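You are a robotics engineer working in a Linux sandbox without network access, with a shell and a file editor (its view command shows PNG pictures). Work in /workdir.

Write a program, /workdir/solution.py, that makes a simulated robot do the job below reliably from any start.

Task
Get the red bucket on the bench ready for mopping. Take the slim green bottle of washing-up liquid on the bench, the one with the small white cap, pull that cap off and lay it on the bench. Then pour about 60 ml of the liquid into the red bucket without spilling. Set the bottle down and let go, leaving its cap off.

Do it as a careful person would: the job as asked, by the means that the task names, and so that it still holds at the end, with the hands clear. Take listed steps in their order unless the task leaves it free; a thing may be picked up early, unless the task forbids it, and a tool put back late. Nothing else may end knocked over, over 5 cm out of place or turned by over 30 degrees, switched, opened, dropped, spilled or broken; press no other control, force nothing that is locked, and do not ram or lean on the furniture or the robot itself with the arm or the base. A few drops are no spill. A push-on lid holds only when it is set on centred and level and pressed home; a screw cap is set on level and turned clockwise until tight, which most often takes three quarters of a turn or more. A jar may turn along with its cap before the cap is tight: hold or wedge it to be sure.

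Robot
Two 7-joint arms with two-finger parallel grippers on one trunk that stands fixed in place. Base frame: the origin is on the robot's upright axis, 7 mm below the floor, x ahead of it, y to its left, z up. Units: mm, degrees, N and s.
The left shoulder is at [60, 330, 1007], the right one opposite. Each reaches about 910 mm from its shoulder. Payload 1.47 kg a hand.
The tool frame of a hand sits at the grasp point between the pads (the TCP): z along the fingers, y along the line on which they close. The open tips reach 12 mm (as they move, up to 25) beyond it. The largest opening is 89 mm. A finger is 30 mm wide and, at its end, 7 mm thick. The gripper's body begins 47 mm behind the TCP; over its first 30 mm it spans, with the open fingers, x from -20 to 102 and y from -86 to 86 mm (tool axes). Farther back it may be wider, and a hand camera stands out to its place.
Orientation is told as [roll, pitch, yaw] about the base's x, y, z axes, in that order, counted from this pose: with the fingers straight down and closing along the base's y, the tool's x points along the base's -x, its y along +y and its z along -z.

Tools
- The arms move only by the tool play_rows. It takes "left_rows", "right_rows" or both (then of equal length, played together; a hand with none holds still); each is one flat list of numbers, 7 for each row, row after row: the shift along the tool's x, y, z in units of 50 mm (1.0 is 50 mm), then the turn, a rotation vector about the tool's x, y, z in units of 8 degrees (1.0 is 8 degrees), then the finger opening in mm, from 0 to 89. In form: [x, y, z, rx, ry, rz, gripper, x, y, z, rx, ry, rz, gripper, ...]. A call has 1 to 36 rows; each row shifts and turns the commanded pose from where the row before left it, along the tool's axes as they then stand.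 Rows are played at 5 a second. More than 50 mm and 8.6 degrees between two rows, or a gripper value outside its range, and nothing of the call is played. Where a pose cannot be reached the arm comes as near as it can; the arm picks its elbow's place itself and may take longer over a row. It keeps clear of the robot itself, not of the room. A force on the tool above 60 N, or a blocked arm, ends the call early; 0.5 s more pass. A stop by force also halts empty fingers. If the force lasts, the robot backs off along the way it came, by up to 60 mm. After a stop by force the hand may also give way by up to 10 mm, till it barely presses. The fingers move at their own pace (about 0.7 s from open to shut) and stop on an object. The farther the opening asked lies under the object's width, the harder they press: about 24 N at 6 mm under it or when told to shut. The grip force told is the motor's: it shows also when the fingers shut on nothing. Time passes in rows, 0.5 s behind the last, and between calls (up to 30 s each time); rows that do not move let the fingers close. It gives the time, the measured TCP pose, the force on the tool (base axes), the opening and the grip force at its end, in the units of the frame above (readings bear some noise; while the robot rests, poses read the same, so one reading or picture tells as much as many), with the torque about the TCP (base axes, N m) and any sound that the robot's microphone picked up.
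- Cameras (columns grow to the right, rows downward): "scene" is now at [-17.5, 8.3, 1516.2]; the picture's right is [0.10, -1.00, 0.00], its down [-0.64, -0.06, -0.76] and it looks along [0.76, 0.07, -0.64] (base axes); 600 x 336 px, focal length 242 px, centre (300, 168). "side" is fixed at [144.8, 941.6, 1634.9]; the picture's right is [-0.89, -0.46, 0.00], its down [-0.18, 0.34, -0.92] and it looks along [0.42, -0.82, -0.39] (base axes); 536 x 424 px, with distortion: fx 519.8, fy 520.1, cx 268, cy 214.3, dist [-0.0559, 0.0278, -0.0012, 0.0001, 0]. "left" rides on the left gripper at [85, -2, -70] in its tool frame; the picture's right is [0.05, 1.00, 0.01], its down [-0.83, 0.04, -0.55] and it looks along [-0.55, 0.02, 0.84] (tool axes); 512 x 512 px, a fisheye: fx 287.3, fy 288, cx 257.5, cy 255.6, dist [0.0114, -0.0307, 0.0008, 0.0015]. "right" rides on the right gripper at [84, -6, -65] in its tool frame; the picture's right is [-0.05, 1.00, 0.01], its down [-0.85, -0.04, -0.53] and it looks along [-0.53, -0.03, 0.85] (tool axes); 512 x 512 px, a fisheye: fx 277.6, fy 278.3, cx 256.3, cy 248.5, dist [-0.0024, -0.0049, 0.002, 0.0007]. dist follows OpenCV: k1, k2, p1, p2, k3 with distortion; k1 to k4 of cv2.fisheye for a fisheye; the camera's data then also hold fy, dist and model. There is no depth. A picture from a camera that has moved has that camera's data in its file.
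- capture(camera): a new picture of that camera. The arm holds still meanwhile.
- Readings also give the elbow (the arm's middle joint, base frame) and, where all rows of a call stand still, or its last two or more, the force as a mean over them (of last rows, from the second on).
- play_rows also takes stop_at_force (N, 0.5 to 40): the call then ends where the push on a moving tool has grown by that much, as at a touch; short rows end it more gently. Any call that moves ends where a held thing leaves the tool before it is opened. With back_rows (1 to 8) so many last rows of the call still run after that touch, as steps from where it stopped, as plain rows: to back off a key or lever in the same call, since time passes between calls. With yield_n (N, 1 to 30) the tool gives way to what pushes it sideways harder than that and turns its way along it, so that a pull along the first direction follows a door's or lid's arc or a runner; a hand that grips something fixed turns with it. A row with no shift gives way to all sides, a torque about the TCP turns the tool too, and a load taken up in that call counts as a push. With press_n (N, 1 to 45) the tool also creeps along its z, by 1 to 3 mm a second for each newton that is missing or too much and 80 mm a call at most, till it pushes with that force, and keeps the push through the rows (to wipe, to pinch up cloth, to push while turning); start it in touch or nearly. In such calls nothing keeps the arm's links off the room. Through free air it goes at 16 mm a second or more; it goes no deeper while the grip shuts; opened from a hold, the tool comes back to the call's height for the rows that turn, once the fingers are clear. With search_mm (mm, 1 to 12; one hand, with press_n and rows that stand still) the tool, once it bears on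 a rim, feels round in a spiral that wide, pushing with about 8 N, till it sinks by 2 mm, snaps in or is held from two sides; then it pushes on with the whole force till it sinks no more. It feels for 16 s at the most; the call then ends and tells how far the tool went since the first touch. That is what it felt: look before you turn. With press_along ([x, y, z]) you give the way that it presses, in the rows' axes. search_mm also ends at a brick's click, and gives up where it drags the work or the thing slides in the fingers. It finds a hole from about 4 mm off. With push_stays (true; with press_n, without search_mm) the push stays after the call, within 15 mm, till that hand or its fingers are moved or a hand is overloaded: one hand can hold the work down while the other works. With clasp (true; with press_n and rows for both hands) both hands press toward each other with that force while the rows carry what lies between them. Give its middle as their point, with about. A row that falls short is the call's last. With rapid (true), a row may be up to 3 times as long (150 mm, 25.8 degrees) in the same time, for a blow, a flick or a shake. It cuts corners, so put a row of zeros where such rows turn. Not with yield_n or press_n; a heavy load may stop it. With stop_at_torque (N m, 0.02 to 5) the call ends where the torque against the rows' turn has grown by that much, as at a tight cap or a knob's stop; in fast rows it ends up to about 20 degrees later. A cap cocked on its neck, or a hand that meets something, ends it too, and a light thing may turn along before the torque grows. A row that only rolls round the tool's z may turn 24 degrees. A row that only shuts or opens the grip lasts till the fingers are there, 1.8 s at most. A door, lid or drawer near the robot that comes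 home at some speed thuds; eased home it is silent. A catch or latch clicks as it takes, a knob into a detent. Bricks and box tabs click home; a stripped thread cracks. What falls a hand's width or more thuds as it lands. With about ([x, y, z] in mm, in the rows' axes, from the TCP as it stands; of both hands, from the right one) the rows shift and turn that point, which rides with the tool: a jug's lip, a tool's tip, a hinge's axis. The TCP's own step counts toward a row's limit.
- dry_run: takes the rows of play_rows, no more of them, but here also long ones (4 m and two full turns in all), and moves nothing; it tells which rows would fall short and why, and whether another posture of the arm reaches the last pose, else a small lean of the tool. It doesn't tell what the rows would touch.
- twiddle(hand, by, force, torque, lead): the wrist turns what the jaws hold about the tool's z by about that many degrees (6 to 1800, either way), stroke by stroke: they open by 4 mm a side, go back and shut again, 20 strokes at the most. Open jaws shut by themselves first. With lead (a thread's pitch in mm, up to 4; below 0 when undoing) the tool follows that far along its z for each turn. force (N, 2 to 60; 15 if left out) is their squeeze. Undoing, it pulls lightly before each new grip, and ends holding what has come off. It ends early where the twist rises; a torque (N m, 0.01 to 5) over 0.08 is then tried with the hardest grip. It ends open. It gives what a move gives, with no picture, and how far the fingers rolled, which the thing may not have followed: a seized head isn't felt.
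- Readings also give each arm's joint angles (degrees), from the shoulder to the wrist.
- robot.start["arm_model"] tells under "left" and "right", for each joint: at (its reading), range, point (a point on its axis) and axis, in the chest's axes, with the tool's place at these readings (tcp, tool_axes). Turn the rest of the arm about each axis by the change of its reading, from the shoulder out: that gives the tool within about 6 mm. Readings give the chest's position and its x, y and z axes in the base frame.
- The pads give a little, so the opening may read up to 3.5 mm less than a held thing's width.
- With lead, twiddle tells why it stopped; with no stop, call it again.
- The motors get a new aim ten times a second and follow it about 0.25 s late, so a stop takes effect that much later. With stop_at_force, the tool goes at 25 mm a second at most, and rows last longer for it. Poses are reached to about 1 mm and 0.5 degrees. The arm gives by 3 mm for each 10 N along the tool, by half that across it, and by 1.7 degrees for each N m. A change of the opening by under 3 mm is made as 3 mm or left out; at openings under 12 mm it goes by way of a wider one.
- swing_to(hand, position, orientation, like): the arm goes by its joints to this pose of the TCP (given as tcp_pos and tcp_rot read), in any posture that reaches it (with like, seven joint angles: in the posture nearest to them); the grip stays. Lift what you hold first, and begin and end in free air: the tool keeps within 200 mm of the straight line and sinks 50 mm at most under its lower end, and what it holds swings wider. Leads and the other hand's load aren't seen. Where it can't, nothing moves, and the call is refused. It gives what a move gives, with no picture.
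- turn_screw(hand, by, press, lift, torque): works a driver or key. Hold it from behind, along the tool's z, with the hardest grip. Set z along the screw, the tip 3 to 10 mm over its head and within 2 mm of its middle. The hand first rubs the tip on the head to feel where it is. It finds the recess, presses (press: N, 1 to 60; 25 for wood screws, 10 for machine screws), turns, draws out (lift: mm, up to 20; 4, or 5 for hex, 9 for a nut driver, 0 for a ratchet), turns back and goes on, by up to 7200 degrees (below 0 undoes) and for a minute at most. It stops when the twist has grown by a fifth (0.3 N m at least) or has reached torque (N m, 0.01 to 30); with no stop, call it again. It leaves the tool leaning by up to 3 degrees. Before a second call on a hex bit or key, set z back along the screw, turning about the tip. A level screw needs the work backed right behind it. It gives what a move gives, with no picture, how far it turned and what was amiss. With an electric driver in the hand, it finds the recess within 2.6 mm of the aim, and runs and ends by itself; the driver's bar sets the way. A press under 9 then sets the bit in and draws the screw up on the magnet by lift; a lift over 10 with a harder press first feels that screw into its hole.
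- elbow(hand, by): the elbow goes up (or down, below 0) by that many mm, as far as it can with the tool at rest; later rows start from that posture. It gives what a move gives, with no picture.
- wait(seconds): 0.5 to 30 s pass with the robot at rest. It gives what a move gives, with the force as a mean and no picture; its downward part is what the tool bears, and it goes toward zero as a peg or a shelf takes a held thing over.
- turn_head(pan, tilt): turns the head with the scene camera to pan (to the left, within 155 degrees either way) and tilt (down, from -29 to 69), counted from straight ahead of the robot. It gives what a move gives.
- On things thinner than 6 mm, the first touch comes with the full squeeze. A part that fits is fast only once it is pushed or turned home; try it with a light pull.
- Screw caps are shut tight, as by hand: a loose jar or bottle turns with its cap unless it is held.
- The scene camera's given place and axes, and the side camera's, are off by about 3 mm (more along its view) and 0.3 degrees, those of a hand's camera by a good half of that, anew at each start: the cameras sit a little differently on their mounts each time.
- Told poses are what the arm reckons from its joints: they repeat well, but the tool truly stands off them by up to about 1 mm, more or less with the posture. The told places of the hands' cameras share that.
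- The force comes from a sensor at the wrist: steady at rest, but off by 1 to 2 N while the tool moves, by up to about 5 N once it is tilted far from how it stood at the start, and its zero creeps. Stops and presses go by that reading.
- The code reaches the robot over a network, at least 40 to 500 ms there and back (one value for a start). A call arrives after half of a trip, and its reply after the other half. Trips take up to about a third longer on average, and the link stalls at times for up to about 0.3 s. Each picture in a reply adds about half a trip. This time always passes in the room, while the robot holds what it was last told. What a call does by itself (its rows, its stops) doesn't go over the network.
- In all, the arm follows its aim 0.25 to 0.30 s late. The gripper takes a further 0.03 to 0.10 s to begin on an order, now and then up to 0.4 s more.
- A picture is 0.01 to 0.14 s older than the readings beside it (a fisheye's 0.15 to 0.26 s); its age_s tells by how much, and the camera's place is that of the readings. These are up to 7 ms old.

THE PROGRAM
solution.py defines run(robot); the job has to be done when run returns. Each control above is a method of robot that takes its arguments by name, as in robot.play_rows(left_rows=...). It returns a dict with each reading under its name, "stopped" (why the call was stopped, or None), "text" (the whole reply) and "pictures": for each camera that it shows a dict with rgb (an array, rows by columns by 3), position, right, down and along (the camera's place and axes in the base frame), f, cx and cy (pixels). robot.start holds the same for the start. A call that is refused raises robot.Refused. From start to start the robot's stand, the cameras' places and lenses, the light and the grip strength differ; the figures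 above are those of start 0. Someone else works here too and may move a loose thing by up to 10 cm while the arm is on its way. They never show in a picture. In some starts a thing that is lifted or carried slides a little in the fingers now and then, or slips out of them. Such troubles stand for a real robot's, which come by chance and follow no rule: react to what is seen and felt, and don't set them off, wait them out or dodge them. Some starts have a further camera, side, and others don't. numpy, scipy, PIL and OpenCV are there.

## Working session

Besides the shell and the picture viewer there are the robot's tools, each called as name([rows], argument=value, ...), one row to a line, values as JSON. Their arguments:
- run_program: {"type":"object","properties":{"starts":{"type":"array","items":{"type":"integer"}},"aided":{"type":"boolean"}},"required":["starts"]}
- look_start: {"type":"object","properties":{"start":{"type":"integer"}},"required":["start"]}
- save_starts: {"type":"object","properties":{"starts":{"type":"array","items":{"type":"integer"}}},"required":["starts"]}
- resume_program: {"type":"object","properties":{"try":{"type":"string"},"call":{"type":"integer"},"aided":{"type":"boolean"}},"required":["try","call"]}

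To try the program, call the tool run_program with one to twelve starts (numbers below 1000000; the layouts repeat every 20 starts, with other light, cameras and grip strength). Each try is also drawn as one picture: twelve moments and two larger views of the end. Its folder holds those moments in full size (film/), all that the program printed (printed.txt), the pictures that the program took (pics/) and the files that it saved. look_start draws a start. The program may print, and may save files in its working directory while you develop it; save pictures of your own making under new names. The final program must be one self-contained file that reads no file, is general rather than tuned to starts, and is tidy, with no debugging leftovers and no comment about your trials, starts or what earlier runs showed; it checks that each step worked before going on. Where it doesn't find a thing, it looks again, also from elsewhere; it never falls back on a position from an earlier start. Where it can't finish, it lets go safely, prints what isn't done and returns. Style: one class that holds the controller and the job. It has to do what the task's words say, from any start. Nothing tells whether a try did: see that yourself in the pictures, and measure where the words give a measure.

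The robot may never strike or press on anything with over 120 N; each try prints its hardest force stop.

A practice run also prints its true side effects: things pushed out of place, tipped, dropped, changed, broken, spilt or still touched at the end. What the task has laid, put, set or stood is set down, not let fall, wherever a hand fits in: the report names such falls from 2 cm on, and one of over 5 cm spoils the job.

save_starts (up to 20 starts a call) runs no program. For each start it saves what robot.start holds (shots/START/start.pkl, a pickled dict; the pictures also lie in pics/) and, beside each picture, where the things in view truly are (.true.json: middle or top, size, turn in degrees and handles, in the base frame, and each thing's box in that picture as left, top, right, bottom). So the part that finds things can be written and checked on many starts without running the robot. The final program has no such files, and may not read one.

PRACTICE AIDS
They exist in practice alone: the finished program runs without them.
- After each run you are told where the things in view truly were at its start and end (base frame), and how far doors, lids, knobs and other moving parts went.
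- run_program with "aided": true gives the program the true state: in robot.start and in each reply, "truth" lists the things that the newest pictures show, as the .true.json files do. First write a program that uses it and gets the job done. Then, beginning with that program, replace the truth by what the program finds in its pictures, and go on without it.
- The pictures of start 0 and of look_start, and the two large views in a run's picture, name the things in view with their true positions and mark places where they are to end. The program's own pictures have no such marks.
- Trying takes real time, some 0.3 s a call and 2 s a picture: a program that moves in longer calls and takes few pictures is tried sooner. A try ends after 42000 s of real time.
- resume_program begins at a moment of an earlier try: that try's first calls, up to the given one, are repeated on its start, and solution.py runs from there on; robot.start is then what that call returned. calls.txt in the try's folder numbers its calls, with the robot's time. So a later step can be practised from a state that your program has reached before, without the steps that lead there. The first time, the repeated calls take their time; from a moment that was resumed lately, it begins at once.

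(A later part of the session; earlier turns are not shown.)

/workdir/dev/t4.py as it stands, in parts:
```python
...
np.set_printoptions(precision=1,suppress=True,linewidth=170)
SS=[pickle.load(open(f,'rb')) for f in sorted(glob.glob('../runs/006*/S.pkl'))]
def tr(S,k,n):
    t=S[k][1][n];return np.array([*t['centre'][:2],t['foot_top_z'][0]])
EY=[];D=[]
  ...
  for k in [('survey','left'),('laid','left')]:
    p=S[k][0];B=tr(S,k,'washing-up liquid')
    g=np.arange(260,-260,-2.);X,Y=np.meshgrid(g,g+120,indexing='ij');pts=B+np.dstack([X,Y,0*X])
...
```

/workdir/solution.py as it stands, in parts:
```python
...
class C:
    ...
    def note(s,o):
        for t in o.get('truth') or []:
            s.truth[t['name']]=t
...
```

View /workdir/pics/m.png

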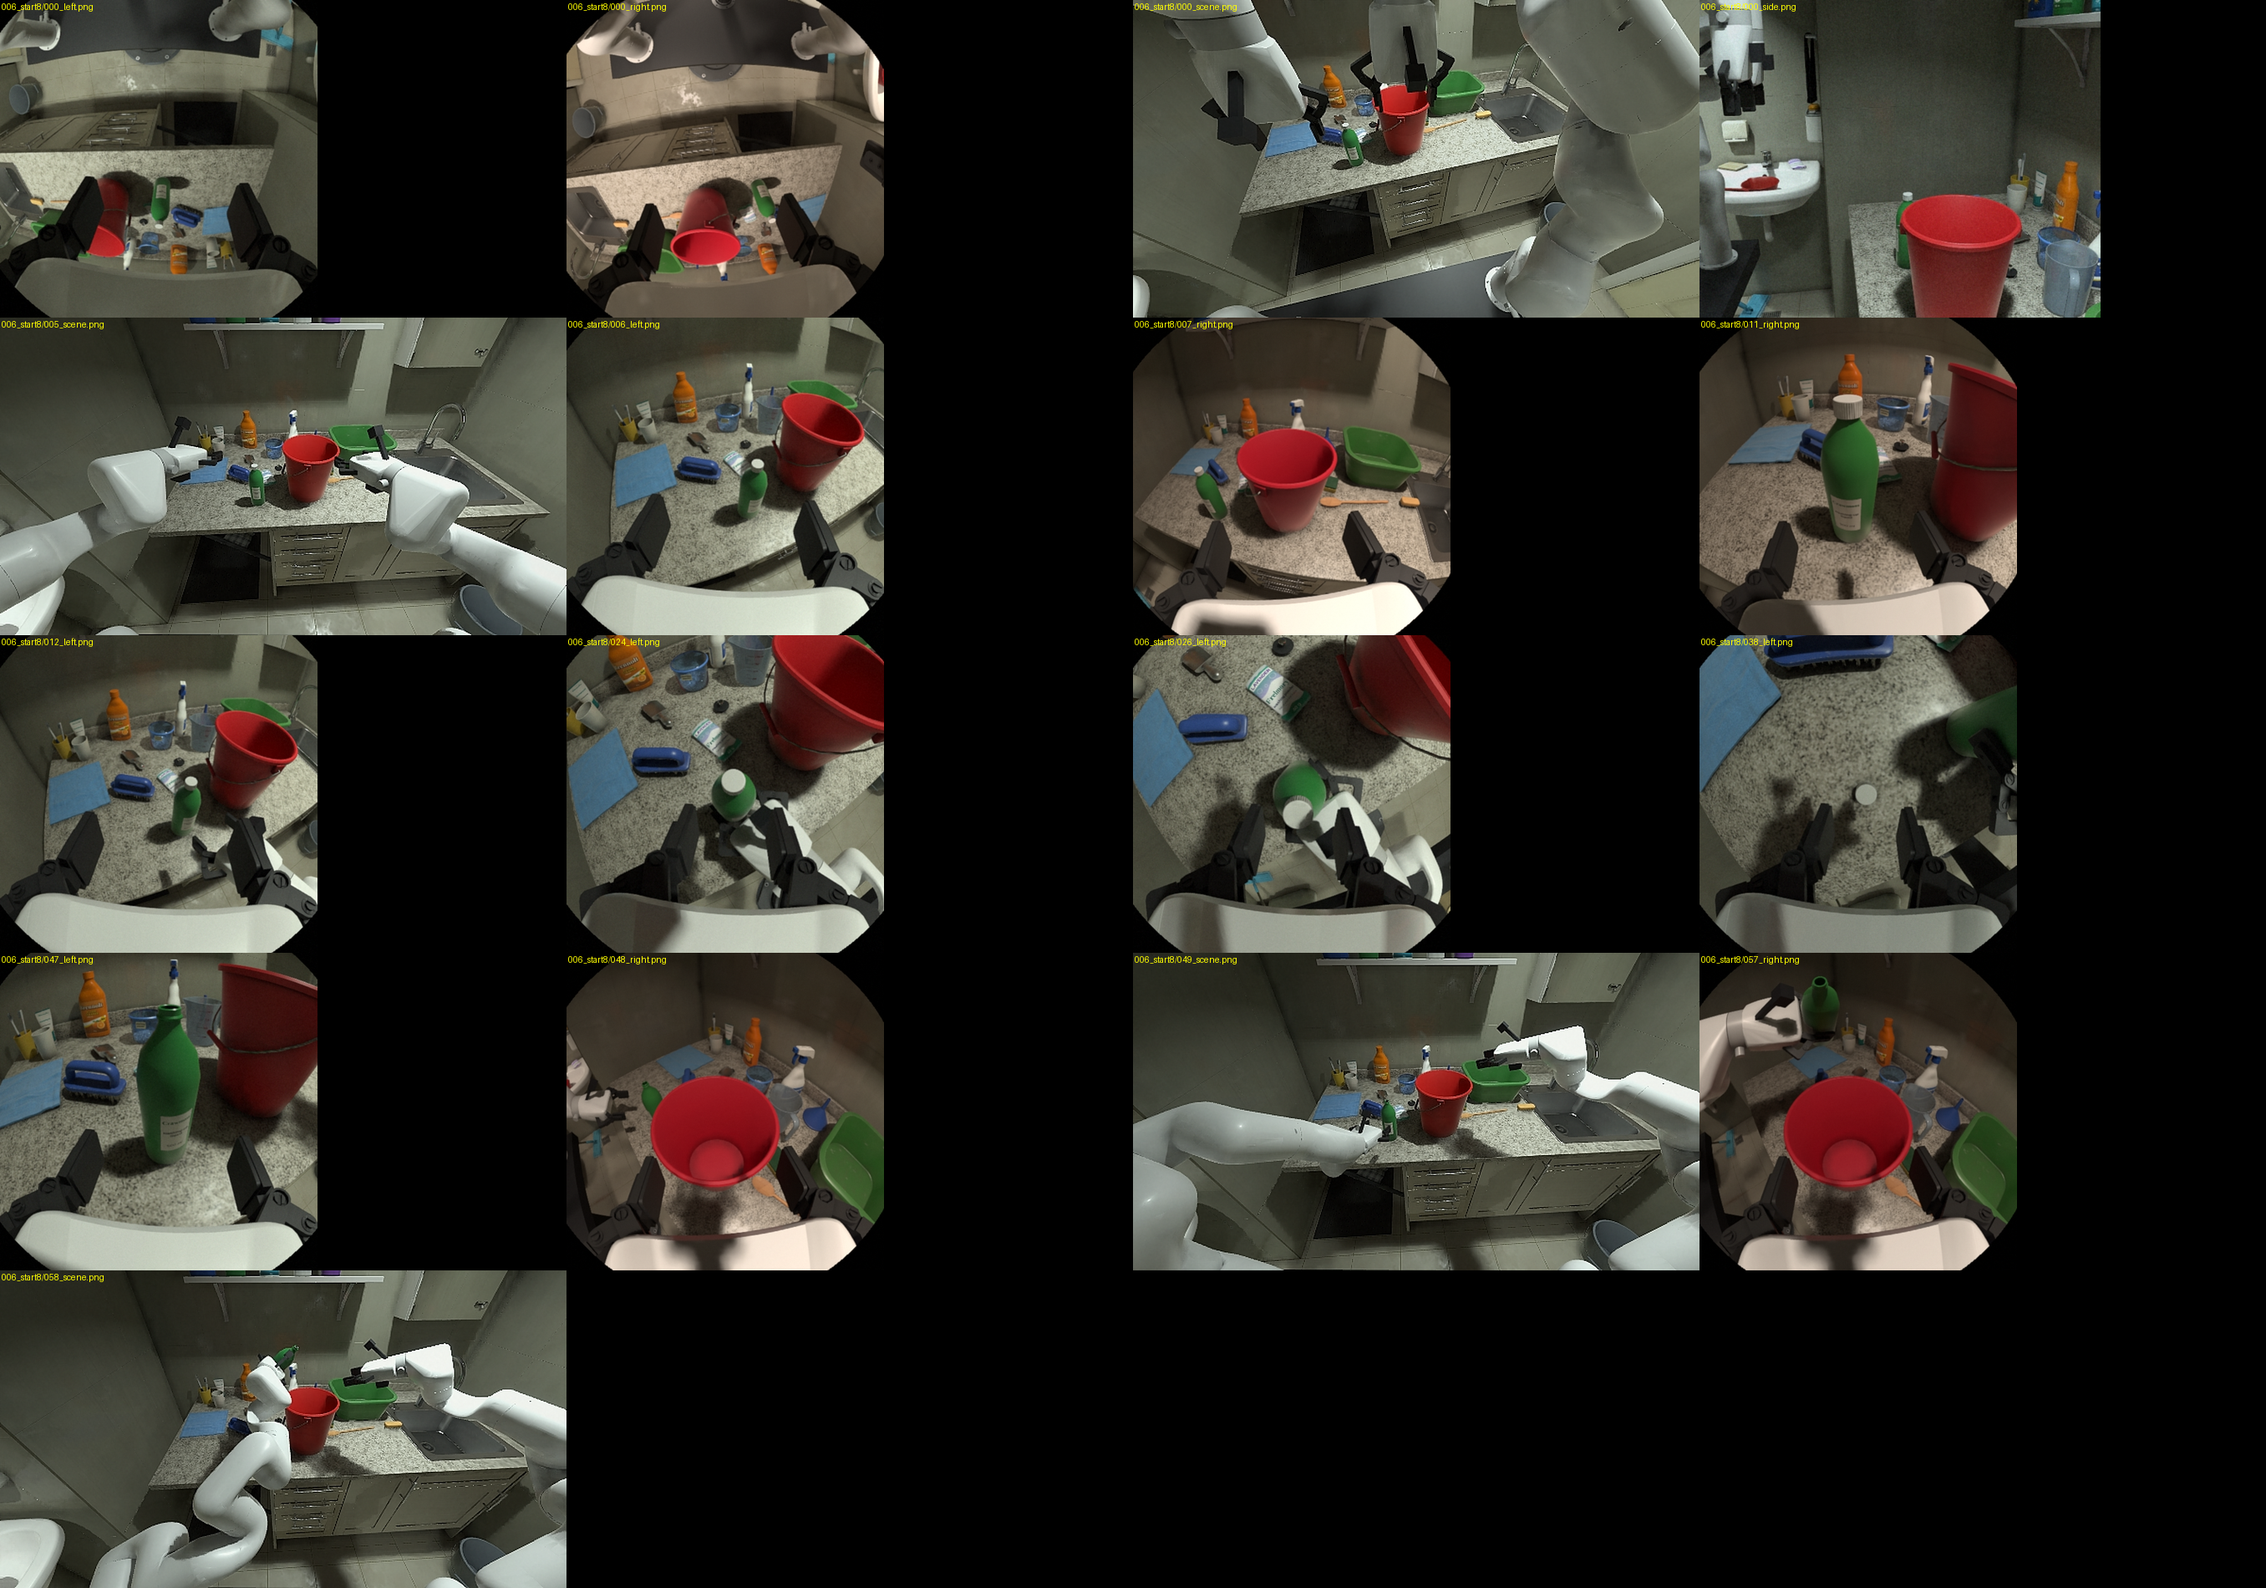

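```bash
cd /workdir; cat > dev/core.py <<'EOF'
"""Uncap the washing-up liquid and pour a dose of it into the red bucket."""
import cv2
import numpy as np
from scipy.optimize import least_squares
from scipy.spatial.transform import Rotation

UP = np.array([0., 0., 1.])
FINGERS_DOWN = np.diag([-1., 1., -1.])

# The robot (mm, degrees).
SHOULDER = {'left': np.array([60., 330., 1007.]), 'right': np.array([60., -330., 1007.])}
POSTURE = [15, -20, 0, 140, 0, -30, 0]
WRIST_REACH, HAND_LENGTH = 635, 258
HAND_OUTLINE = np.array([(12, 52), (-47, 86), (-120, 86), (-200, 86)])  # (along, across)
TIP_CORNER = np.array([-15., 0., 25.])  # lowest point of the slanting fingers, tool axes
OPEN = 89

# The things: colour and outline as (height, radius) from the foot up.
BOTTLE = ('green', np.array([(0, 32.5), (150, 32.5), (176, 26.4), (200, 7)]))
BUCKET = ('red', np.array([(0, 86.6), (260, 126.7)]))
GRIP_HEIGHT, MOUTH_HEIGHT, CAP_TOP = 85, 216, 219
BOTTLE_WIDTH, CAP_WIDTH, CAP_HEIGHT = 66, 26, 16
RIM_HEIGHT, RIM_RADIUS = 260, 125

DOSE = 60  # ml


class BucketJob:
    """The right hand steadies the bottle and watches; the left one uncaps it and pours."""

    def __init__(self, robot):
        self.robot = robot
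        self.now = dict(robot.start)
        self.opening = {'left': OPEN, 'right': OPEN}
        self.held = {'left': None, 'right': None}  # width of what each hand holds
        self.bottle = self.bucket = None  # middle of the foot, on the bench
        self.cap_off = self.cap_laid = False
        self.poured = 0.

    # Geometry

    @staticmethod
    def turn(rotation_vector):
        return Rotation.from_rotvec(rotation_vector, degrees=True).as_matrix()

    @staticmethod
    def heading(azimuth):
        return np.array([np.cos(np.radians(azimuth)), np.sin(np.radians(azimuth)), 0.])

    @staticmethod
    def bearing(vector):
        return np.degrees(np.arctan2(vector[1], vector[0]))

    def aim(self, azimuth, pitch):
        """Tool axes with the fingers pitched down, closing level, and the camera on top."""
        return self.turn(azimuth * UP) @ self.turn([0, pitch - 90, 0]) @ np.diag([1., -1., -1.])

    # Controller

    def call(self, tool, **arguments):
        reply = getattr(self.robot, tool)(**arguments)
        self.now.update(reply)
        for hand, width in self.held.items():
            if width and (self.now[hand + '_width'] < width - 8
                          or hand == 'left' and 'left the tool' in (reply['stopped'] or '')):
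                self.held[hand] = None
                raise RuntimeError(f'the {hand} hand lost its hold')
        return reply

    def pose(self, hand):
        angles = Rotation.from_euler('xyz', self.now[hand + '_tcp_rot'], degrees=True)
        return np.array(self.now[hand + '_tcp_pos'], float), angles.as_matrix() @ FINGERS_DOWN

    def swing(self, hand, place, axes):
        angles = Rotation.from_matrix(axes @ FINGERS_DOWN).as_euler('xyz', degrees=True)
        reply = self.call('swing_to', hand=hand, position=[float(v) for v in place],
                          orientation=angles.tolist(), like=POSTURE)
        if reply['stopped']:
            raise RuntimeError(f'the {hand} arm was stopped: {reply["stopped"]}')

    def move(self, hand, place, axes=None, step=25., spin=6., **options):
        """Go straight to a pose. Returns True if an asked-for touch ended the move."""
        start, start_axes = self.pose(hand)
        axes = start_axes if axes is None else axes
        shift = place - start
        twist = Rotation.from_matrix(start_axes.T @ axes).as_rotvec(degrees=True)
        count = int(max(np.linalg.norm(shift) / step, np.linalg.norm(twist) / spin)) + 1
        rows = [[*shift @ start_axes @ self.turn(twist * i / count) / count / 50,
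                 *twist / count / 8, self.opening[hand]] for i in range(count)]
        for first in range(0, count, 36):
            options[hand + '_rows'] = np.ravel(rows[first:first + 36]).tolist()
            stopped = self.call('play_rows', **options)['stopped']
            if stopped and 'stop_at_force' in options:
                return True
            if stopped:
                raise RuntimeError(f'the {hand} arm was stopped: {stopped}')
        if np.linalg.norm(self.pose(hand)[0] - place) > 8:
            raise RuntimeError(f'the {hand} arm fell short of its aim')
        return False

    def feel_down(self, depth):
        """Lower the left hand gently till it, or what it holds, touches."""
        return self.move('left', self.pose('left')[0] - depth * UP, step=2, stop_at_force=4)

    def set_fingers(self, hand, opening):
        self.held[hand], self.opening[hand] = None, opening
        self.call('play_rows', **{hand + '_rows': [0, 0, 0, 0, 0, 0, opening]})

    def grip(self, hand, width):
        before = self.opening[hand]
        self.set_fingers(hand, width - 14)
        found = self.now[hand + '_width']
        if abs(found - width) > 4 + .04 * width:
            self.set_fingers(hand, before)
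            raise RuntimeError(f'the {hand} fingers closed to {found:.0f} mm, not {width} mm')
        self.held[hand] = found

    # Vision

    def look(self, *cameras):
        return [self.call('capture', camera=name)['pictures'][name] for name in cameras]

    @staticmethod
    def lens(picture, angle):
        if picture.get('model') == 'fisheye':
            return angle * np.polyval([*picture['dist'][::-1], 1], angle ** 2)
        return np.tan(angle)

    @staticmethod
    def optics(picture):
        return (np.array([picture['right'], picture['down'], picture['along']], float),
                np.array([picture['f'], picture.get('fy', picture['f'])]),
                np.array([picture['cx'], picture['cy']]))

    def sample(self, picture, image, points):
        """The image's values where a 2-D array of base-frame points shows; 0 out of view."""
        axes, focal, centre = self.optics(picture)
        local = (points - picture['position']) @ axes.T
        aside = np.hypot(local[..., 0], local[..., 1]) + 1e-9
        radius = self.lens(picture, np.minimum(np.arctan2(aside, local[..., 2]), 1.4))
        pixels = local[..., :2] * (radius / aside)[..., None] * focal + centre
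        return cv2.remap(image, pixels.astype(np.float32), None, cv2.INTER_LINEAR)

    def rays(self, picture, pixels):
        axes, focal, centre = self.optics(picture)
        flat = (pixels - centre) / focal
        radius = np.hypot(*flat.T) + 1e-9
        angles = np.linspace(0, 1.4, 700)
        angle = np.interp(radius, self.lens(picture, angles), angles)
        return np.c_[flat * (np.sin(angle) / radius)[:, None], np.cos(angle)] @ axes

    @staticmethod
    def balanced(picture):
        """The picture, smoothed and freed of its colour cast."""
        image = cv2.GaussianBlur(np.asarray(picture['rgb'], np.float32), (0, 0), .8) + .01
        usable = image[image.max(2) < 250]
        pale = usable[usable.min(1) >= np.percentile(usable.min(1), 70)]
        return image / np.median(pale / pale.mean(1, keepdims=True), 0)

    def coloured(self, picture, colour):
        """How strongly each pixel shows the colour, and the mask of those that have it."""
        red, green, blue = self.balanced(picture).transpose(2, 0, 1)
        if colour == 'green':
            excess = green - np.maximum(red, blue)
            return np.maximum(excess, 0), np.float32(excess > .22 * (green + 12))
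        mask = red - np.maximum(green, .7 * blue) > .22 * (red + green + 16)
        return np.maximum(red - green, 0), np.float32(mask)

    def likeness(self, pictures, thing, feet):
        """For each foot, how well an upright thing there fills its colour's patches (up to 1)."""
        colour, outline = thing
        heights = np.linspace(.1, .88, 8) * outline[-1, 0]
        radii = np.interp(heights, *outline.T)
        across = np.r_[np.outer([-.75, 0, .75], radii).ravel(), radii + 18, -radii - 18]
        rise = np.tile(heights, 5)[:, None] * UP
        total = 0
        for picture in pictures:
            side = np.cross(feet - picture['position'], UP)
            side /= np.linalg.norm(side, axis=1, keepdims=True) + 1e-9
            points = feet[:, None] + rise + side[:, None] * across[:, None]
            hits = self.sample(picture, self.coloured(picture, colour)[1], points)
            total = total + hits[:, :24].mean(1) - hits[:, 24:].mean(1)
        return total / len(pictures)

    def edge_rays(self, picture, colour):
        """Per edge pixel of the colour: the eye, its ray, and the ray one pixel farther in."""
        strength, mask = self.coloured(picture, colour)
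        strength *= 1000 / max(np.percentile(strength, 99.7), 15)
        slope = np.dstack([cv2.Sobel(strength, cv2.CV_32F, *way) for way in ((1, 0), (0, 1))])
        edges = cv2.Canny(*cv2.split(slope.clip(-3e4, 3e4).astype(np.int16)), 200, 400, L2gradient=True)
        edges = (edges > 0) & (cv2.dilate(mask, np.ones((5, 5))) > 0)
        pixels = np.argwhere(edges)[:, ::-1]
        inward = slope[edges] / np.linalg.norm(slope[edges], axis=1, keepdims=True)
        return np.stack([np.tile(picture['position'], (len(pixels), 1)),
                         self.rays(picture, pixels), self.rays(picture, pixels + inward)])

    @staticmethod
    def graze(outline, eyes, rays):
        """By how much rays pass a convex round body at the origin, and at which height."""
        heights, radii = outline.T
        normals = np.c_[np.diff(heights), -np.diff(radii)]
        normals /= np.linalg.norm(normals, axis=1, keepdims=True)
        offsets = np.r_[normals[:, 0] * radii[:-1] + normals[:, 1] * heights[:-1], heights[-1], 0]
        normals = np.vstack([normals, [0, 1], [0, -1]])

        def gap(distance):
            x, y, z = (eyes + rays * distance[:, None]).T
            return (normals @ [np.hypot(x, y), z] - offsets[:, None]).max(0)

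        nearest = ((heights[-1] / 2 * UP - eyes) * rays).sum(1)
        for stride in 128 / 2. ** np.arange(13):
            nearest -= stride * np.sign(gap(nearest + .005) - gap(nearest - .005))
        return gap(nearest), eyes[:, 2] + rays[:, 2] * nearest

    def find(self, pictures, thing, around, spread, spacing=10):
        """The foot of the upright thing, sought within spread (x, y, z) of a point."""
        colour, outline = thing
        grid = np.meshgrid(*[np.arange(-half, half + 1, spacing) for half in spread])
        feet = around + np.stack(grid, -1).reshape(-1, 3)
        foot = feet[self.likeness(pictures, thing, feet).argmax()]
        eyes, rays, inner = np.concatenate([self.edge_rays(p, colour) for p in pictures], 1)
        for tolerance in (20, 6, 3):
            gap, height = self.graze(outline, eyes - foot, rays)
            pixel = np.linalg.norm(eyes - foot - 130 * UP, axis=1) / 270
            use = ((abs(gap) < tolerance + pixel) & (height > outline[0, 1] / 3)
                   & (gap - self.graze(outline, eyes - foot, inner)[0] > .4 * pixel)
                   & (np.interp(height, *outline.T) > CAP_WIDTH / 2))
            if use.sum() < 40:
                break
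            foot = least_squares(
                lambda at: self.graze(outline, eyes[use] - at, rays[use])[0] / np.hypot(1, pixel[use] / 2),
                foot, loss='soft_l1', f_scale=tolerance / 6, max_nfev=12).x
        self.last = (use.sum(), self.likeness(pictures, thing, foot[None])[0])
        if use.sum() < 40 or self.likeness(pictures, thing, foot[None])[0] < .4:
            raise RuntimeError(f'no upright {"bottle" if thing is BOTTLE else "bucket"} in view')
        return foot
EOF
cat > dev/t5.py <<'EOF'
from core import *
import pickle,glob,time
import lib
np.set_printoptions(precision=1,suppress=True,linewidth=170)
class Rb: start={}
J=BucketJob(Rb())
print(abs(J.aim(23,17)-lib.aim(23,17)).max())
def tr(S,k,n):
    t=S[k][1][n];return np.array([*t['centre'][:2],t['foot_top_z'][0]])
for f in sorted(glob.glob('../runs/006*/S.pkl')):
    S=pickle.load(open(f,'rb'))
    ks=[('survey',c) for c in ['scene','left','right']];P=[S[k][0] for k in ks]
    t=time.time()
    K=J.find(P,BUCKET,np.array([700.,0,820]),(300,540,120),20);a=J.last;t1=time.time()
    B=J.find(P,BOTTLE,np.array([700.,0,K[2]]),(300,540,0));b=J.last;t2=time.time()
    B2=J.find([S['pre','right'][0],S['pre','left'][0]],BOTTLE,B,(130,130,0));c=J.last;t3=time.time()
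    Bt=tr(S,ks[0],'washing-up liquid')
    B3=J.find([S['pre2','left'][0]],BOTTLE,B,(130,130,0));d=J.last
    K2=J.find([S['held','right'][0]],BUCKET,K,(130,130,0));e=J.last
    print(f[-13:-6],K-tr(S,ks[0],'bucket'),B-Bt,B2-Bt,B3-tr(S,('pre2','left'),'washing-up liquid'),K2-tr(S,ks[0],'bucket'),' '.join('%d/%.2f'%x for x in (a,b,c,d,e)),'%.1f %.1f %.1f'%(t1-t,t2-t1,t3-t2))
EOF
cd dev; python3 t5.py
```

```text
2.220446049250313e-16Traceback (most recent call last):
  File "/workdir/dev/t5.py", line 19, in <module>
    K2=J.find([S['held','right'][0]],BUCKET,K,(130,130,0));e=J.last
  File "/workdir/dev/core.py", line 235, in find
    raise RuntimeError(f'no upright {"bottle" if thing is BOTTLE else "bucket"} in view')
RuntimeError: no upright bucket in view
```

```bash
cd /workdir/dev; sed -i "s/    K2=J.find(\[S\['held','right'\]\[0\]\],BUCKET,K,(130,130,0));e=J.last/    try:K2=J.find([S['held',c][0] for c in ('right','scene')],BUCKET,K,(130,130,0))\n    except RuntimeError:K2=K*0\n    e=J.last/" t5.py; python3 t5.py
```

```text
2.220446049250313e-16
_start1 [-2.6  2.3 -0. ] [-4.1 -0.2  1.3] [-3.7  1.3  1.4] [-3.7 -1.1  3. ] [-4.4  2.1 -0.8] 852/0.69 276/0.79 367/0.75 219/0.71 880/0.42 0.7 0.5 0.3
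start10 [-0.1  3.5  1.3] [-2.9  1.1  2.3] [-1.9  2.   0.2] [ 2.4 -0.5 -1. ] [-1.4  3.9 -1. ] 702/0.89 289/0.73 457/0.71 285/0.71 845/0.53 0.6 0.5 0.3
start11 [0.7 4.4 1.1] [-2.4 -1.5  1.2] [-4.2  1.8  0.6] [-2.7 -1.6  0.8] [-0.8  6.3 -3.1] 769/0.80 305/0.74 402/0.71 314/0.71 851/0.43 0.7 0.5 0.3Traceback (most recent call last):
  File "/workdir/dev/t5.py", line 15, in <module>
    B=J.find(P,BOTTLE,np.array([700.,0,K[2]]),(300,540,0));b=J.last;t2=time.time()
  File "/workdir/dev/core.py", line 235, in find
    raise RuntimeError(f'no upright {"bottle" if thing is BOTTLE else "bucket"} in view')
RuntimeError: no upright bottle in view
```

```bash
cd /workdir/dev; cat > t6.py <<'EOF'
from core import *
import pickle,glob,time
class Rb: start={}
J=BucketJob(Rb())
M=[]
for s in [14,15,16,18,5,6]:
    S=pickle.load(open(f'../runs/006_start{s}/S.pkl','rb'))
    row=[]
    for k in [('survey','scene'),('survey','left'),('survey','right'),('pre','right'),('held','right')]:
        p=S[k][0];v=np.clip(J.balanced(p),0,255).astype(np.uint8)
        for c,col in [('green',(0,255,0)),('red',(255,0,255))]:
            m=J.coloured(p,c)[1]>0;v[m]=v[m]//2+np.array(col,np.uint8)//2
        row.append(cv2.resize(v,(v.shape[1]*240//v.shape[0],240),interpolation=cv2.INTER_AREA))
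    M.append(np.hstack(row))
cv2.imwrite('../pics/z.png',np.vstack(M)[...,::-1])
EOF
python3 t6.py
```

```text
(no output)
```

View /workdir/pics/z.png

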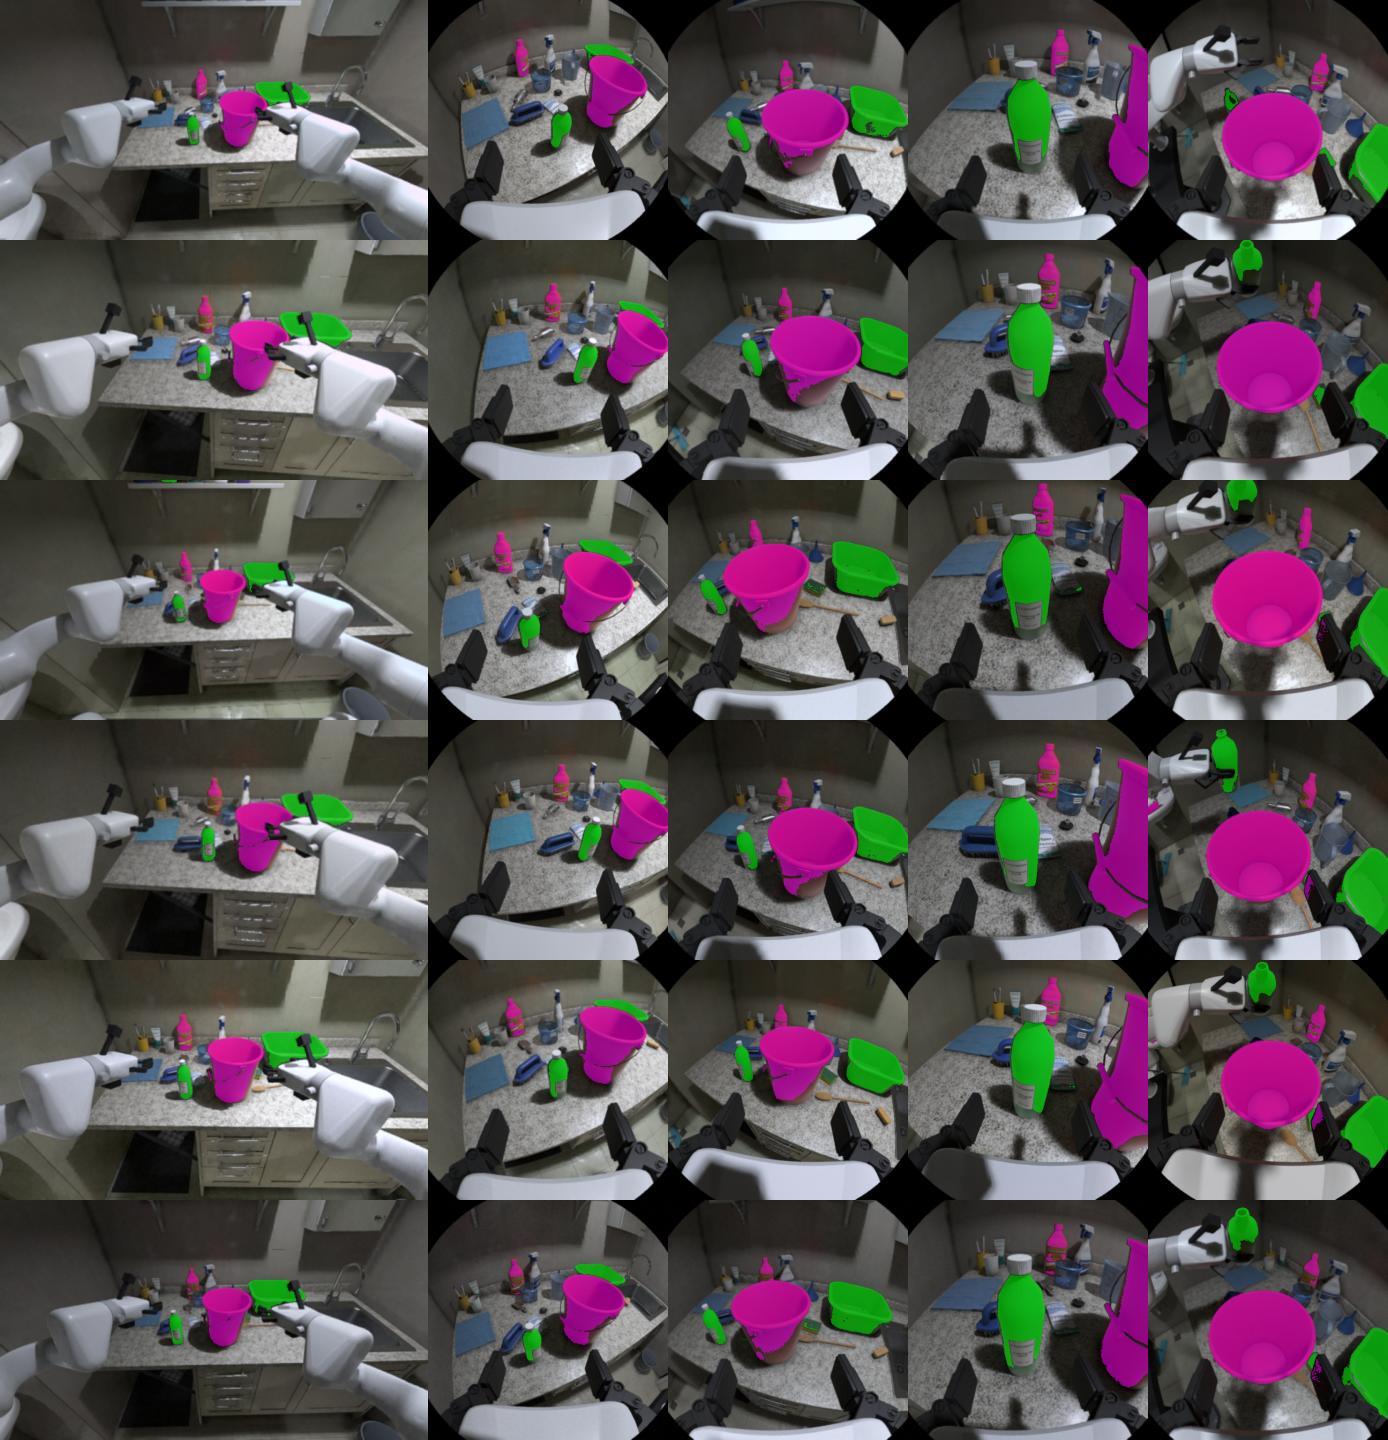

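```bash
cd /workdir/dev; python3 - <<'EOF'
s=open('core.py').read()
a=s.index("        heights = np.linspace(.1, .88, 8)");b=s.index("    def edge_rays")
s=s[:a]+'''        heights, radii = outline.T
        middle = heights[-1] / 2 * UP
        angles = np.radians(np.arange(15, 360, 30))[:, None]
        total = 0
        for picture in pictures:
            sight = (feet + middle - picture['position'])[:, None]
            side = self.unit(np.cross(sight, UP))
            outward = side * np.cos(angles) + self.unit(np.cross(side, sight)) * np.sin(angles)
            level = outward * [1, 1, 0]
            ring = (np.linalg.norm(level, axis=2)[..., None] * radii + outward[..., 2:] * heights).argmax(2)
            border = heights[ring, None] * UP + radii[ring, None] * self.unit(level)
            mask = self.coloured(picture, colour)[1]
            for weight, loop in ((.5, middle + .8 * (border - middle)), (.5, (middle + border) / 2),
                                 (-1, border + 18 * outward)):
                loop = np.hstack([loop, (loop + np.roll(loop, 1, 1)) / 2])
                total = total + weight * self.sample(picture, mask, feet[:, None] + loop).mean(1)
        return total / len(pictures)

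'''+s[b:]
s=s.replace('''    @staticmethod
    def bearing''','''    @staticmethod
    def unit(vectors):
        return vectors / (np.linalg.norm(vectors, axis=-1, keepdims=True) + 1e-9)

    @staticmethod
    def bearing''')
s=s.replace(".22 * (red + green + 16)",".16 * (red + green + 20)")
open('core.py','w').write(s)
EOF
python3 t5.py
```

```text
2.220446049250313e-16
_start1 [-2.7  2.2 -0.1] [-4.1 -0.2  1.4] [-3.7  1.3  1.4] [-3.7 -1.1  3. ] [-4.4  2.  -0.8] 914/0.89 275/0.68 367/0.63 221/0.61 915/0.95 0.9 0.6 0.3
start10 [-0.1  3.6  1.2] [-2.9  1.1  2.2] [-1.9  2.   0.2] [ 2.4 -0.5 -0.9] [-1.4  3.9 -1. ] 743/0.93 290/0.75 457/0.67 287/0.55 862/0.96 0.9 0.6 0.4
start11 [-0.5  3.7  1.5] [-2.3 -1.5  1.4] [-4.3  1.9  0.7] [-2.7 -1.6  1.1] [-0.7  6.2 -3. ] 798/0.92 306/0.71 400/0.67 308/0.50 861/0.95 0.9 0.6 0.4
start14 [1.4 2.8 2.1] [-0.2 -0.4  1.1] [-1.8  1.6  2.5] [-0.4 -2.2  0. ] [-0.7  2.8  1.7] 826/0.90 259/0.73 369/0.65 241/0.62 826/0.91 0.9 0.5 0.3
start15 [ 2.2 -0.8  0.4] [-0.9 -1.  -1.8] [ 0.2 -1.5  2.1] [ 0.6 -4.7 -4. ] [-0.1 -0.3  1.5] 878/0.90 341/0.75 446/0.73 312/0.50 942/0.96 0.9 0.6 0.4
start16 [1.  1.3 1.1] [-1.  -0.2 -0.3] [-0.2  0.1 -0.6] [-3.2  1.4  2.7] [-0.1  1.9 -2.2] 885/0.94 279/0.62 505/0.60 253/0.60 826/0.89 0.9 0.6 0.4
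start18 [ 3.4 -0.3 -1.9] [-0.2 -3.4  0. ] [-0.5 -1.4 -3.1] [-1.6  0.1  0.8] [ 1.5  1.8 -3.9] 820/0.90 367/0.76 450/0.71 317/0.58 925/0.96 0.9 0.5 0.4
_start5 [-4.6  2.1  0.3] [-3.2 -2.9 -0.5] [-4.1 -0.9 -0.6] [-5.1 -0.8  3.5] [ 0.6  3.1 -4.9] 796/0.96 285/0.76 423/0.64 276/0.56 897/0.96 1.0 0.6 0.4
_start6 [ 2.8  2.6 -1.1] [-0.9  1.2 -3.4] [-0.5 -0.5  2.8] [ 4.4 -0.4 -2.7] [-0.5 -0.9  1.2] 827/0.96 327/0.75 509/0.61 286/0.66 863/0.92 1.0 0.6 0.4
_start7 [-2.3  2.2 -0.4] [-2.7  0.9  0.6] [-2.5  2.3 -0.5] [-1.5 -0.2  0.6] [-4.1  2.9 -1.1] 924/0.98 280/0.75 399/0.63 250/0.60 868/0.94 1.0 0.6 0.4
_start8 [ 4.8 -1.5  1.5] [ 4.8 -2.5 -0.2] [ 5.3 -3.7  0.3] [-0.2 -1.6  1.3] [ 2.4  1.5 -1.4] 859/0.99 267/0.74 372/0.62 255/0.58 788/0.93 0.9 0.5 0.3
_start9 [-2.1  1.8  3.1] [-3.4 -0.3  1.9] [-3.5  0.5  3.7] [-2.4 -2.8  2. ] [-1.9  1.2  2.5] 867/0.97 314/0.80 495/0.66 341/0.51 850/0.92 0.9 0.5 0.3
```

```bash
cd /workdir/dev; python3 - <<'EOF'
s=open('core.py').read()
a=s.index("        self.last = (use.sum()")
s=s[:a]+'''        self.last = (pixel[use].sum() / len(pictures), self.likeness(pictures, thing, foot[None])[0])
        if (pixel[use].sum() < 170 * len(pictures)
                or self.likeness(pictures, thing, foot[None])[0] < .3):
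            raise RuntimeError(f'no upright {"bottle" if thing is BOTTLE else "bucket"} in view')
        return foot

    def find_again(self, pictures, thing, foot):
        """Follow a thing that may have been shifted on the bench."""
        return self.find(pictures, thing, foot, (130, 130, 0))

    def neck_is_bare(self, picture):
        side = self.unit(np.cross(self.bottle - picture['position'], UP))
        neck = self.bottle + (CAP_TOP - CAP_HEIGHT / 2) * UP
        points = np.array([[neck + a * side + b * UP for a in range(-8, 9, 2)] for b in range(-4, 5, 2)])
        return self.sample(picture, self.coloured(picture, 'green')[1], points).mean() > .5

    def free_spot(self, picture, wish):
        """The point nearest the wish that is surrounded by the bench's own colour."""
        image = cv2.GaussianBlur(self.balanced(picture), (0, 0), 2) + 3
        hue = image / image.mean(2, keepdims=True)
        grid = np.array([(x, y, 0.) for x in range(-60, 61, 10) for y in range(-60, 61, 10)])
        disc = grid[np.linalg.norm(grid, axis=1) <= 60]
        hues = self.sample(picture, hue, wish + grid[:, None] + disc)
        foreign = np.linalg.norm(hues - np.median(hues, (0, 1)), axis=2) > .2
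        cost = 1500 * foreign.mean(1) + np.linalg.norm(grid, axis=1)
        cost[np.linalg.norm(wish + grid - self.bottle, axis=1) < 140] = np.inf
        return wish + grid[cost.argmin()]

    # The job

    def withdraw(self, hand):
        """Take an empty hand off the bottle and up, above all that stands on the bench."""
        place, axes = self.pose(hand)
        offset = place - self.bottle
        if offset[2] < MOUTH_HEIGHT and np.hypot(*offset[:2]) < 80:
            place = place - 95 * self.unit(axes[:, 2] * [1, 1, 0]) + 70 * UP
            self.move(hand, place, step=14)
        if offset[2] < 320:
            self.move(hand, np.r_[place[:2], self.bottle[2] + 330])

    def to_lookout(self, hand, offset=(0, 0, 0)):
        inward = 1 if hand == 'right' else -1
        self.swing(hand, np.add([470, -230 * inward, 1200], offset), self.aim(20 * inward, 14))

    def survey(self):
        """Find bucket and bottle with three cameras, from other places if need be."""
        for pan, offset in ((0, (0, 0, 0)), (20, (-30, 120, 60)), (-20, (-30, -120, 60))):
            for hand in ('right', 'left'):
                self.to_lookout(hand, offset)
            self.call('turn_head', pan=pan, tilt=38)
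            pictures = self.look('left', 'right', 'scene')
            try:
                bucket = self.find(pictures, BUCKET, [700., 0, 820], (300, 540, 120), 20)
                self.bottle = self.find(pictures, BOTTLE, [680., 0, bucket[2]], (260, 540, 0))
                self.bucket = bucket
                return pictures
            except RuntimeError as trouble:
                print(f'Looking from elsewhere: {trouble}.')
        raise RuntimeError('the bottle and the bucket were not both found standing')

    def side_approach(self, hand):
        """The azimuth from which a hand gets at the bottle clear of the bucket, or None."""
        for azimuth in (15, 5, 25, -5, 35) if hand == 'right' else (-20, -30, -10, -40, -50, -60):
            ahead, left = self.heading(azimuth), self.heading(azimuth + 90)
            corners = [self.bottle + along * ahead + sign * across * left
                       for along, across in HAND_OUTLINE for sign in (-1, 1)]
            clearance = np.linalg.norm(corners - self.bucket, axis=1).min() - RIM_RADIUS
            wrist = self.bottle + GRIP_HEIGHT * UP - HAND_LENGTH * self.aim(azimuth, 12)[:, 2]
            if clearance > 12 and np.linalg.norm(wrist - SHOULDER[hand]) < WRIST_REACH:
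                return azimuth
        return None

    def face_bottle(self, hand):
        """Bring the open hand in front of the bottle, till a fresh look shows it lined up."""
        for arrival in range(4):
            azimuth = self.side_approach(hand)
            if azimuth is None:
                raise RuntimeError(f'the {hand} hand cannot get at the bottle')
            ahead, axes, expected = self.heading(azimuth), self.aim(azimuth, 12), self.bottle
            if arrival == 0:
                self.swing(hand, self.bottle - 160 * ahead + 330 * UP, axes)
                self.set_fingers(hand, OPEN)
                pictures = self.look('left', 'right')
                self.bucket = self.find_again(pictures, BUCKET, self.bucket)
                picture = pictures[hand == 'right']
            else:
                self.move(hand, self.bottle - 100 * ahead + (GRIP_HEIGHT + 70) * UP, axes)
                picture, = self.look(hand)
            self.bottle = self.find_again([picture], BOTTLE, self.bottle)
            if arrival and np.linalg.norm(self.bottle - expected) < 15:
                return picture
        raise RuntimeError('the bottle does not stay in its place')

    def grasp_bottle(self, hand):
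        ahead = self.unit(self.pose(hand)[1][:, 2] * [1, 1, 0])
        self.move(hand, self.bottle - 65 * ahead + (GRIP_HEIGHT + 30) * UP, step=14)
        self.move(hand, self.bottle - 4 * ahead + GRIP_HEIGHT * UP, step=12)
        self.grip(hand, BOTTLE_WIDTH)
        place, axes = self.pose(hand)
        self.bottle = self.bottle + (place - self.bottle) @ axes[:, 1] * axes[:, 1]

    def reaching_down(self, point):
        """The steepest pose in which the left hand comfortably reaches a point."""
        offset = point - SHOULDER['left']
        return self.aim(self.bearing(offset) - 10, np.interp(np.hypot(*offset[:2]), [690, 860], [72, 40]))

    def pull_cap(self):
        """Feel for the cap's top, pinch its whole side and pull it straight up."""
        axes = self.reaching_down(self.bottle)
        corner = axes @ TIP_CORNER
        self.opening['left'] = 0
        self.move('left', self.bottle + (CAP_TOP + 60) * UP - corner, axes)
        self.move('left', self.bottle + (CAP_TOP + 16) * UP - corner, axes, step=12)
        if not self.feel_down(32):
            raise RuntimeError('the cap was not felt where it should be')
        top = np.r_[self.bottle[:2], self.pose('left')[0][2] + corner[2]]
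        pinch = top - (CAP_HEIGHT + 2) * UP - corner - 11 * self.unit(axes[:, 2] * [1, 1, 0])
        self.move('left', pinch + 28 * UP, step=6)
        self.set_fingers('left', CAP_WIDTH + 24)
        if self.move('left', pinch, step=5, stop_at_force=6):
            raise RuntimeError('the fingers met something beside the cap')
        self.grip('left', CAP_WIDTH)
        self.move('left', pinch + 36 * UP, step=3)
        self.cap_off = True

    def lay_cap(self, spot):
        axes = self.pose('left')[1]
        down = spot - axes @ TIP_CORNER
        self.move('left', np.r_[down[:2], self.pose('left')[0][2] - 30])
        self.move('left', down + 25 * UP)
        if not self.feel_down(40):
            raise RuntimeError('no bench was felt under the cap')
        self.set_fingers('left', CAP_WIDTH + 20)
        self.cap_laid = True
        self.move('left', self.pose('left')[0] + 40 * UP, step=10)

    def uncap(self, overview):
        if self.neck_is_bare(self.face_bottle('right')):
            self.cap_off = True
            return
        self.grasp_bottle('right')
        spot = self.free_spot(overview, self.bottle + [-15, 160, 0])
        self.pull_cap()
        self.lay_cap(spot)

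    def lift_bottle(self):
        self.grasp_bottle('left')
        self.stand = place, _ = self.pose('left')
        self.move('left', place + 30 * UP, step=6)
        self.move('left', np.r_[place[:2], self.bottle[2] + POUR_HEIGHT], step=16)

    def watch_bucket(self):
        self.move('right', self.bucket + 400 * UP - 140 * self.heading(60), self.aim(60, 20), step=30)

    def tilt_to(self, angle, spin=4., **options):
        place, axes, hinge = self.pouring
        self.move('left', place, self.turn(hinge * angle) @ axes, step=16, spin=spin, **options)
        self.tilt = angle

    def hold_over_bucket(self):
        """Hold the bottle where tipping it brings its mouth over the bucket's floor."""
        self.bucket = self.find_again(self.look('right'), BUCKET, self.bucket)
        offset = (self.bucket - SHOULDER['left']) * [1, 1, 0]
        mouth = self.bucket - np.clip(np.linalg.norm(offset) - 860, 0, 70) * self.unit(offset)
        azimuth = self.bearing(offset) + 15
        hinge = self.heading(azimuth)
        place = mouth + (MOUTH_HEIGHT - GRIP_HEIGHT + 20) * self.heading(azimuth + 90) + POUR_HEIGHT * UP
        self.pouring = place, self.aim(azimuth, 12), hinge
        self.tilt_to(0)

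    def pour(self):
        pass

    def set_bottle_down(self):
        if self.tilt:
            self.tilt_to(0)
        place, axes = self.stand
        height = self.pose('left')[0][2] - place[2]
        self.move('left', place + height * UP, axes, step=16, spin=4)
        if height > 60:
            self.move('left', place + 60 * UP, step=16)
        if not self.feel_down(90):
            raise RuntimeError('no bench was felt under the bottle')
        self.set_fingers('left', OPEN)

    def let_go(self):
        """Put down what is held and take both hands clear."""
        if (self.held['left'] or 0) > 45:
            self.set_bottle_down()
        for hand in ('left', 'right'):
            self.set_fingers(hand, OPEN)
            if self.bottle is not None:
                self.withdraw(hand)

    def work(self):
        pictures = self.survey()
        if not self.cap_off:
            self.uncap(pictures[0])
            self.let_go()
        self.watch_bucket()
        self.face_bottle('left')
        self.lift_bottle()
        self.hold_over_bucket()
        self.pour()
        self.let_go()

    def run(self):
        for _ in range(4):
            try:
                self.work()
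                break
            except (RuntimeError, self.robot.Refused) as trouble:
                print(f'Trouble: {trouble}.')
                self.let_go()


def run(robot):
    BucketJob(robot).run()
'''
s=s.replace("DOSE = 60  # ml","POUR_HEIGHT = 380\nDOSE = 60  # ml").replace("        self.poured = 0.\n","        self.poured = self.tilt = 0.\n")
open('core.py','w').write(s)
EOF
cat > log.py <<'EOF'


# ---- dev tail
import pickle, traceback
np.set_printoptions(precision=1,suppress=True,linewidth=170)
class Logged(BucketJob):
    def __init__(s,robot):
        super().__init__(robot);s.f=open('log.txt','w');s.n=0;s.D={'calls':[],'pics':[]};s.keep=False;s.note=[]
    def p(s,*a): print(*a,file=s.f,flush=True)
    def call(s,tool,**k):
        s.n+=1
        who='/'.join(f.name for f in traceback.extract_stack()[-5:-1] if f.name not in('run','work','go'))
        try:
            o=super().call(tool,**k)
            if tool=='capture' and s.keep:s.D['pics'].append((s.n,o['time'],s.tilt,o['pictures'][k['camera']]))
            return o
        finally:
            o=s.now;h=k.get('hand') or ('right' if 'right_rows' in k else 'left')
            s.D['calls'].append((s.n,who,tool,s.tilt,{a:b for a,b in o.items() if a in('time','stopped') or a.startswith('left_')}))
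            if tool=='capture':s.p(s.n,o['time'],who,k['camera'])
            else:s.p(s.n,o['time'],who,h[0],*[np.array(o[h+q]) for q in['_tcp_pos','_force','_width']],np.round(o[h+'_joint angles']).astype(int),(o['stopped'] or '')[:60],[l for l in o['text'].split('\n') if 'heard' in l] or '')
    def find(s,P,thing,*a):
        try:
            r=None;r=super().find(P,thing,*a);return r
        finally:s.p('   found',thing[0],r,np.round(s.last,2).tolist())
    def go(s,fn):
        try:fn()
        except Exception:s.p(traceback.format_exc());s.note.append(traceback.format_exc()[-300:])
        s.D['state']={k:getattr(s,k,None) for k in('bottle','bucket','pouring','stand','held','opening','cap_off','cap_laid','poured')}
        pickle.dump(s.D,open('D.pkl','wb'));print(*s.note)
EOF
cat > tail0.py <<'EOF'
class Dev(Logged):
    def pour(s):
        s.tilt_to(60);s.keep=True;s.look('right','left');s.note.append('at60 call %d'%s.n)
def run(robot):
    d=Dev(robot);d.go(d.run)
EOF
cat core.py log.py tail0.py > ../solution.py; python3 t5.py | cut -c 95-
```

```text
Traceback (most recent call last):
  File "/workdir/dev/t5.py", line 16, in <module>
    B2=J.find([S['pre','right'][0],S['pre','left'][0]],BOTTLE,B,(130,130,0));c=J.last;t3=time.time()
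  File "/workdir/dev/core.py", line 246, in find
    raise RuntimeError(f'no upright {"bottle" if thing is BOTTLE else "bucket"} in view')
RuntimeError: no upright bottle in view
```

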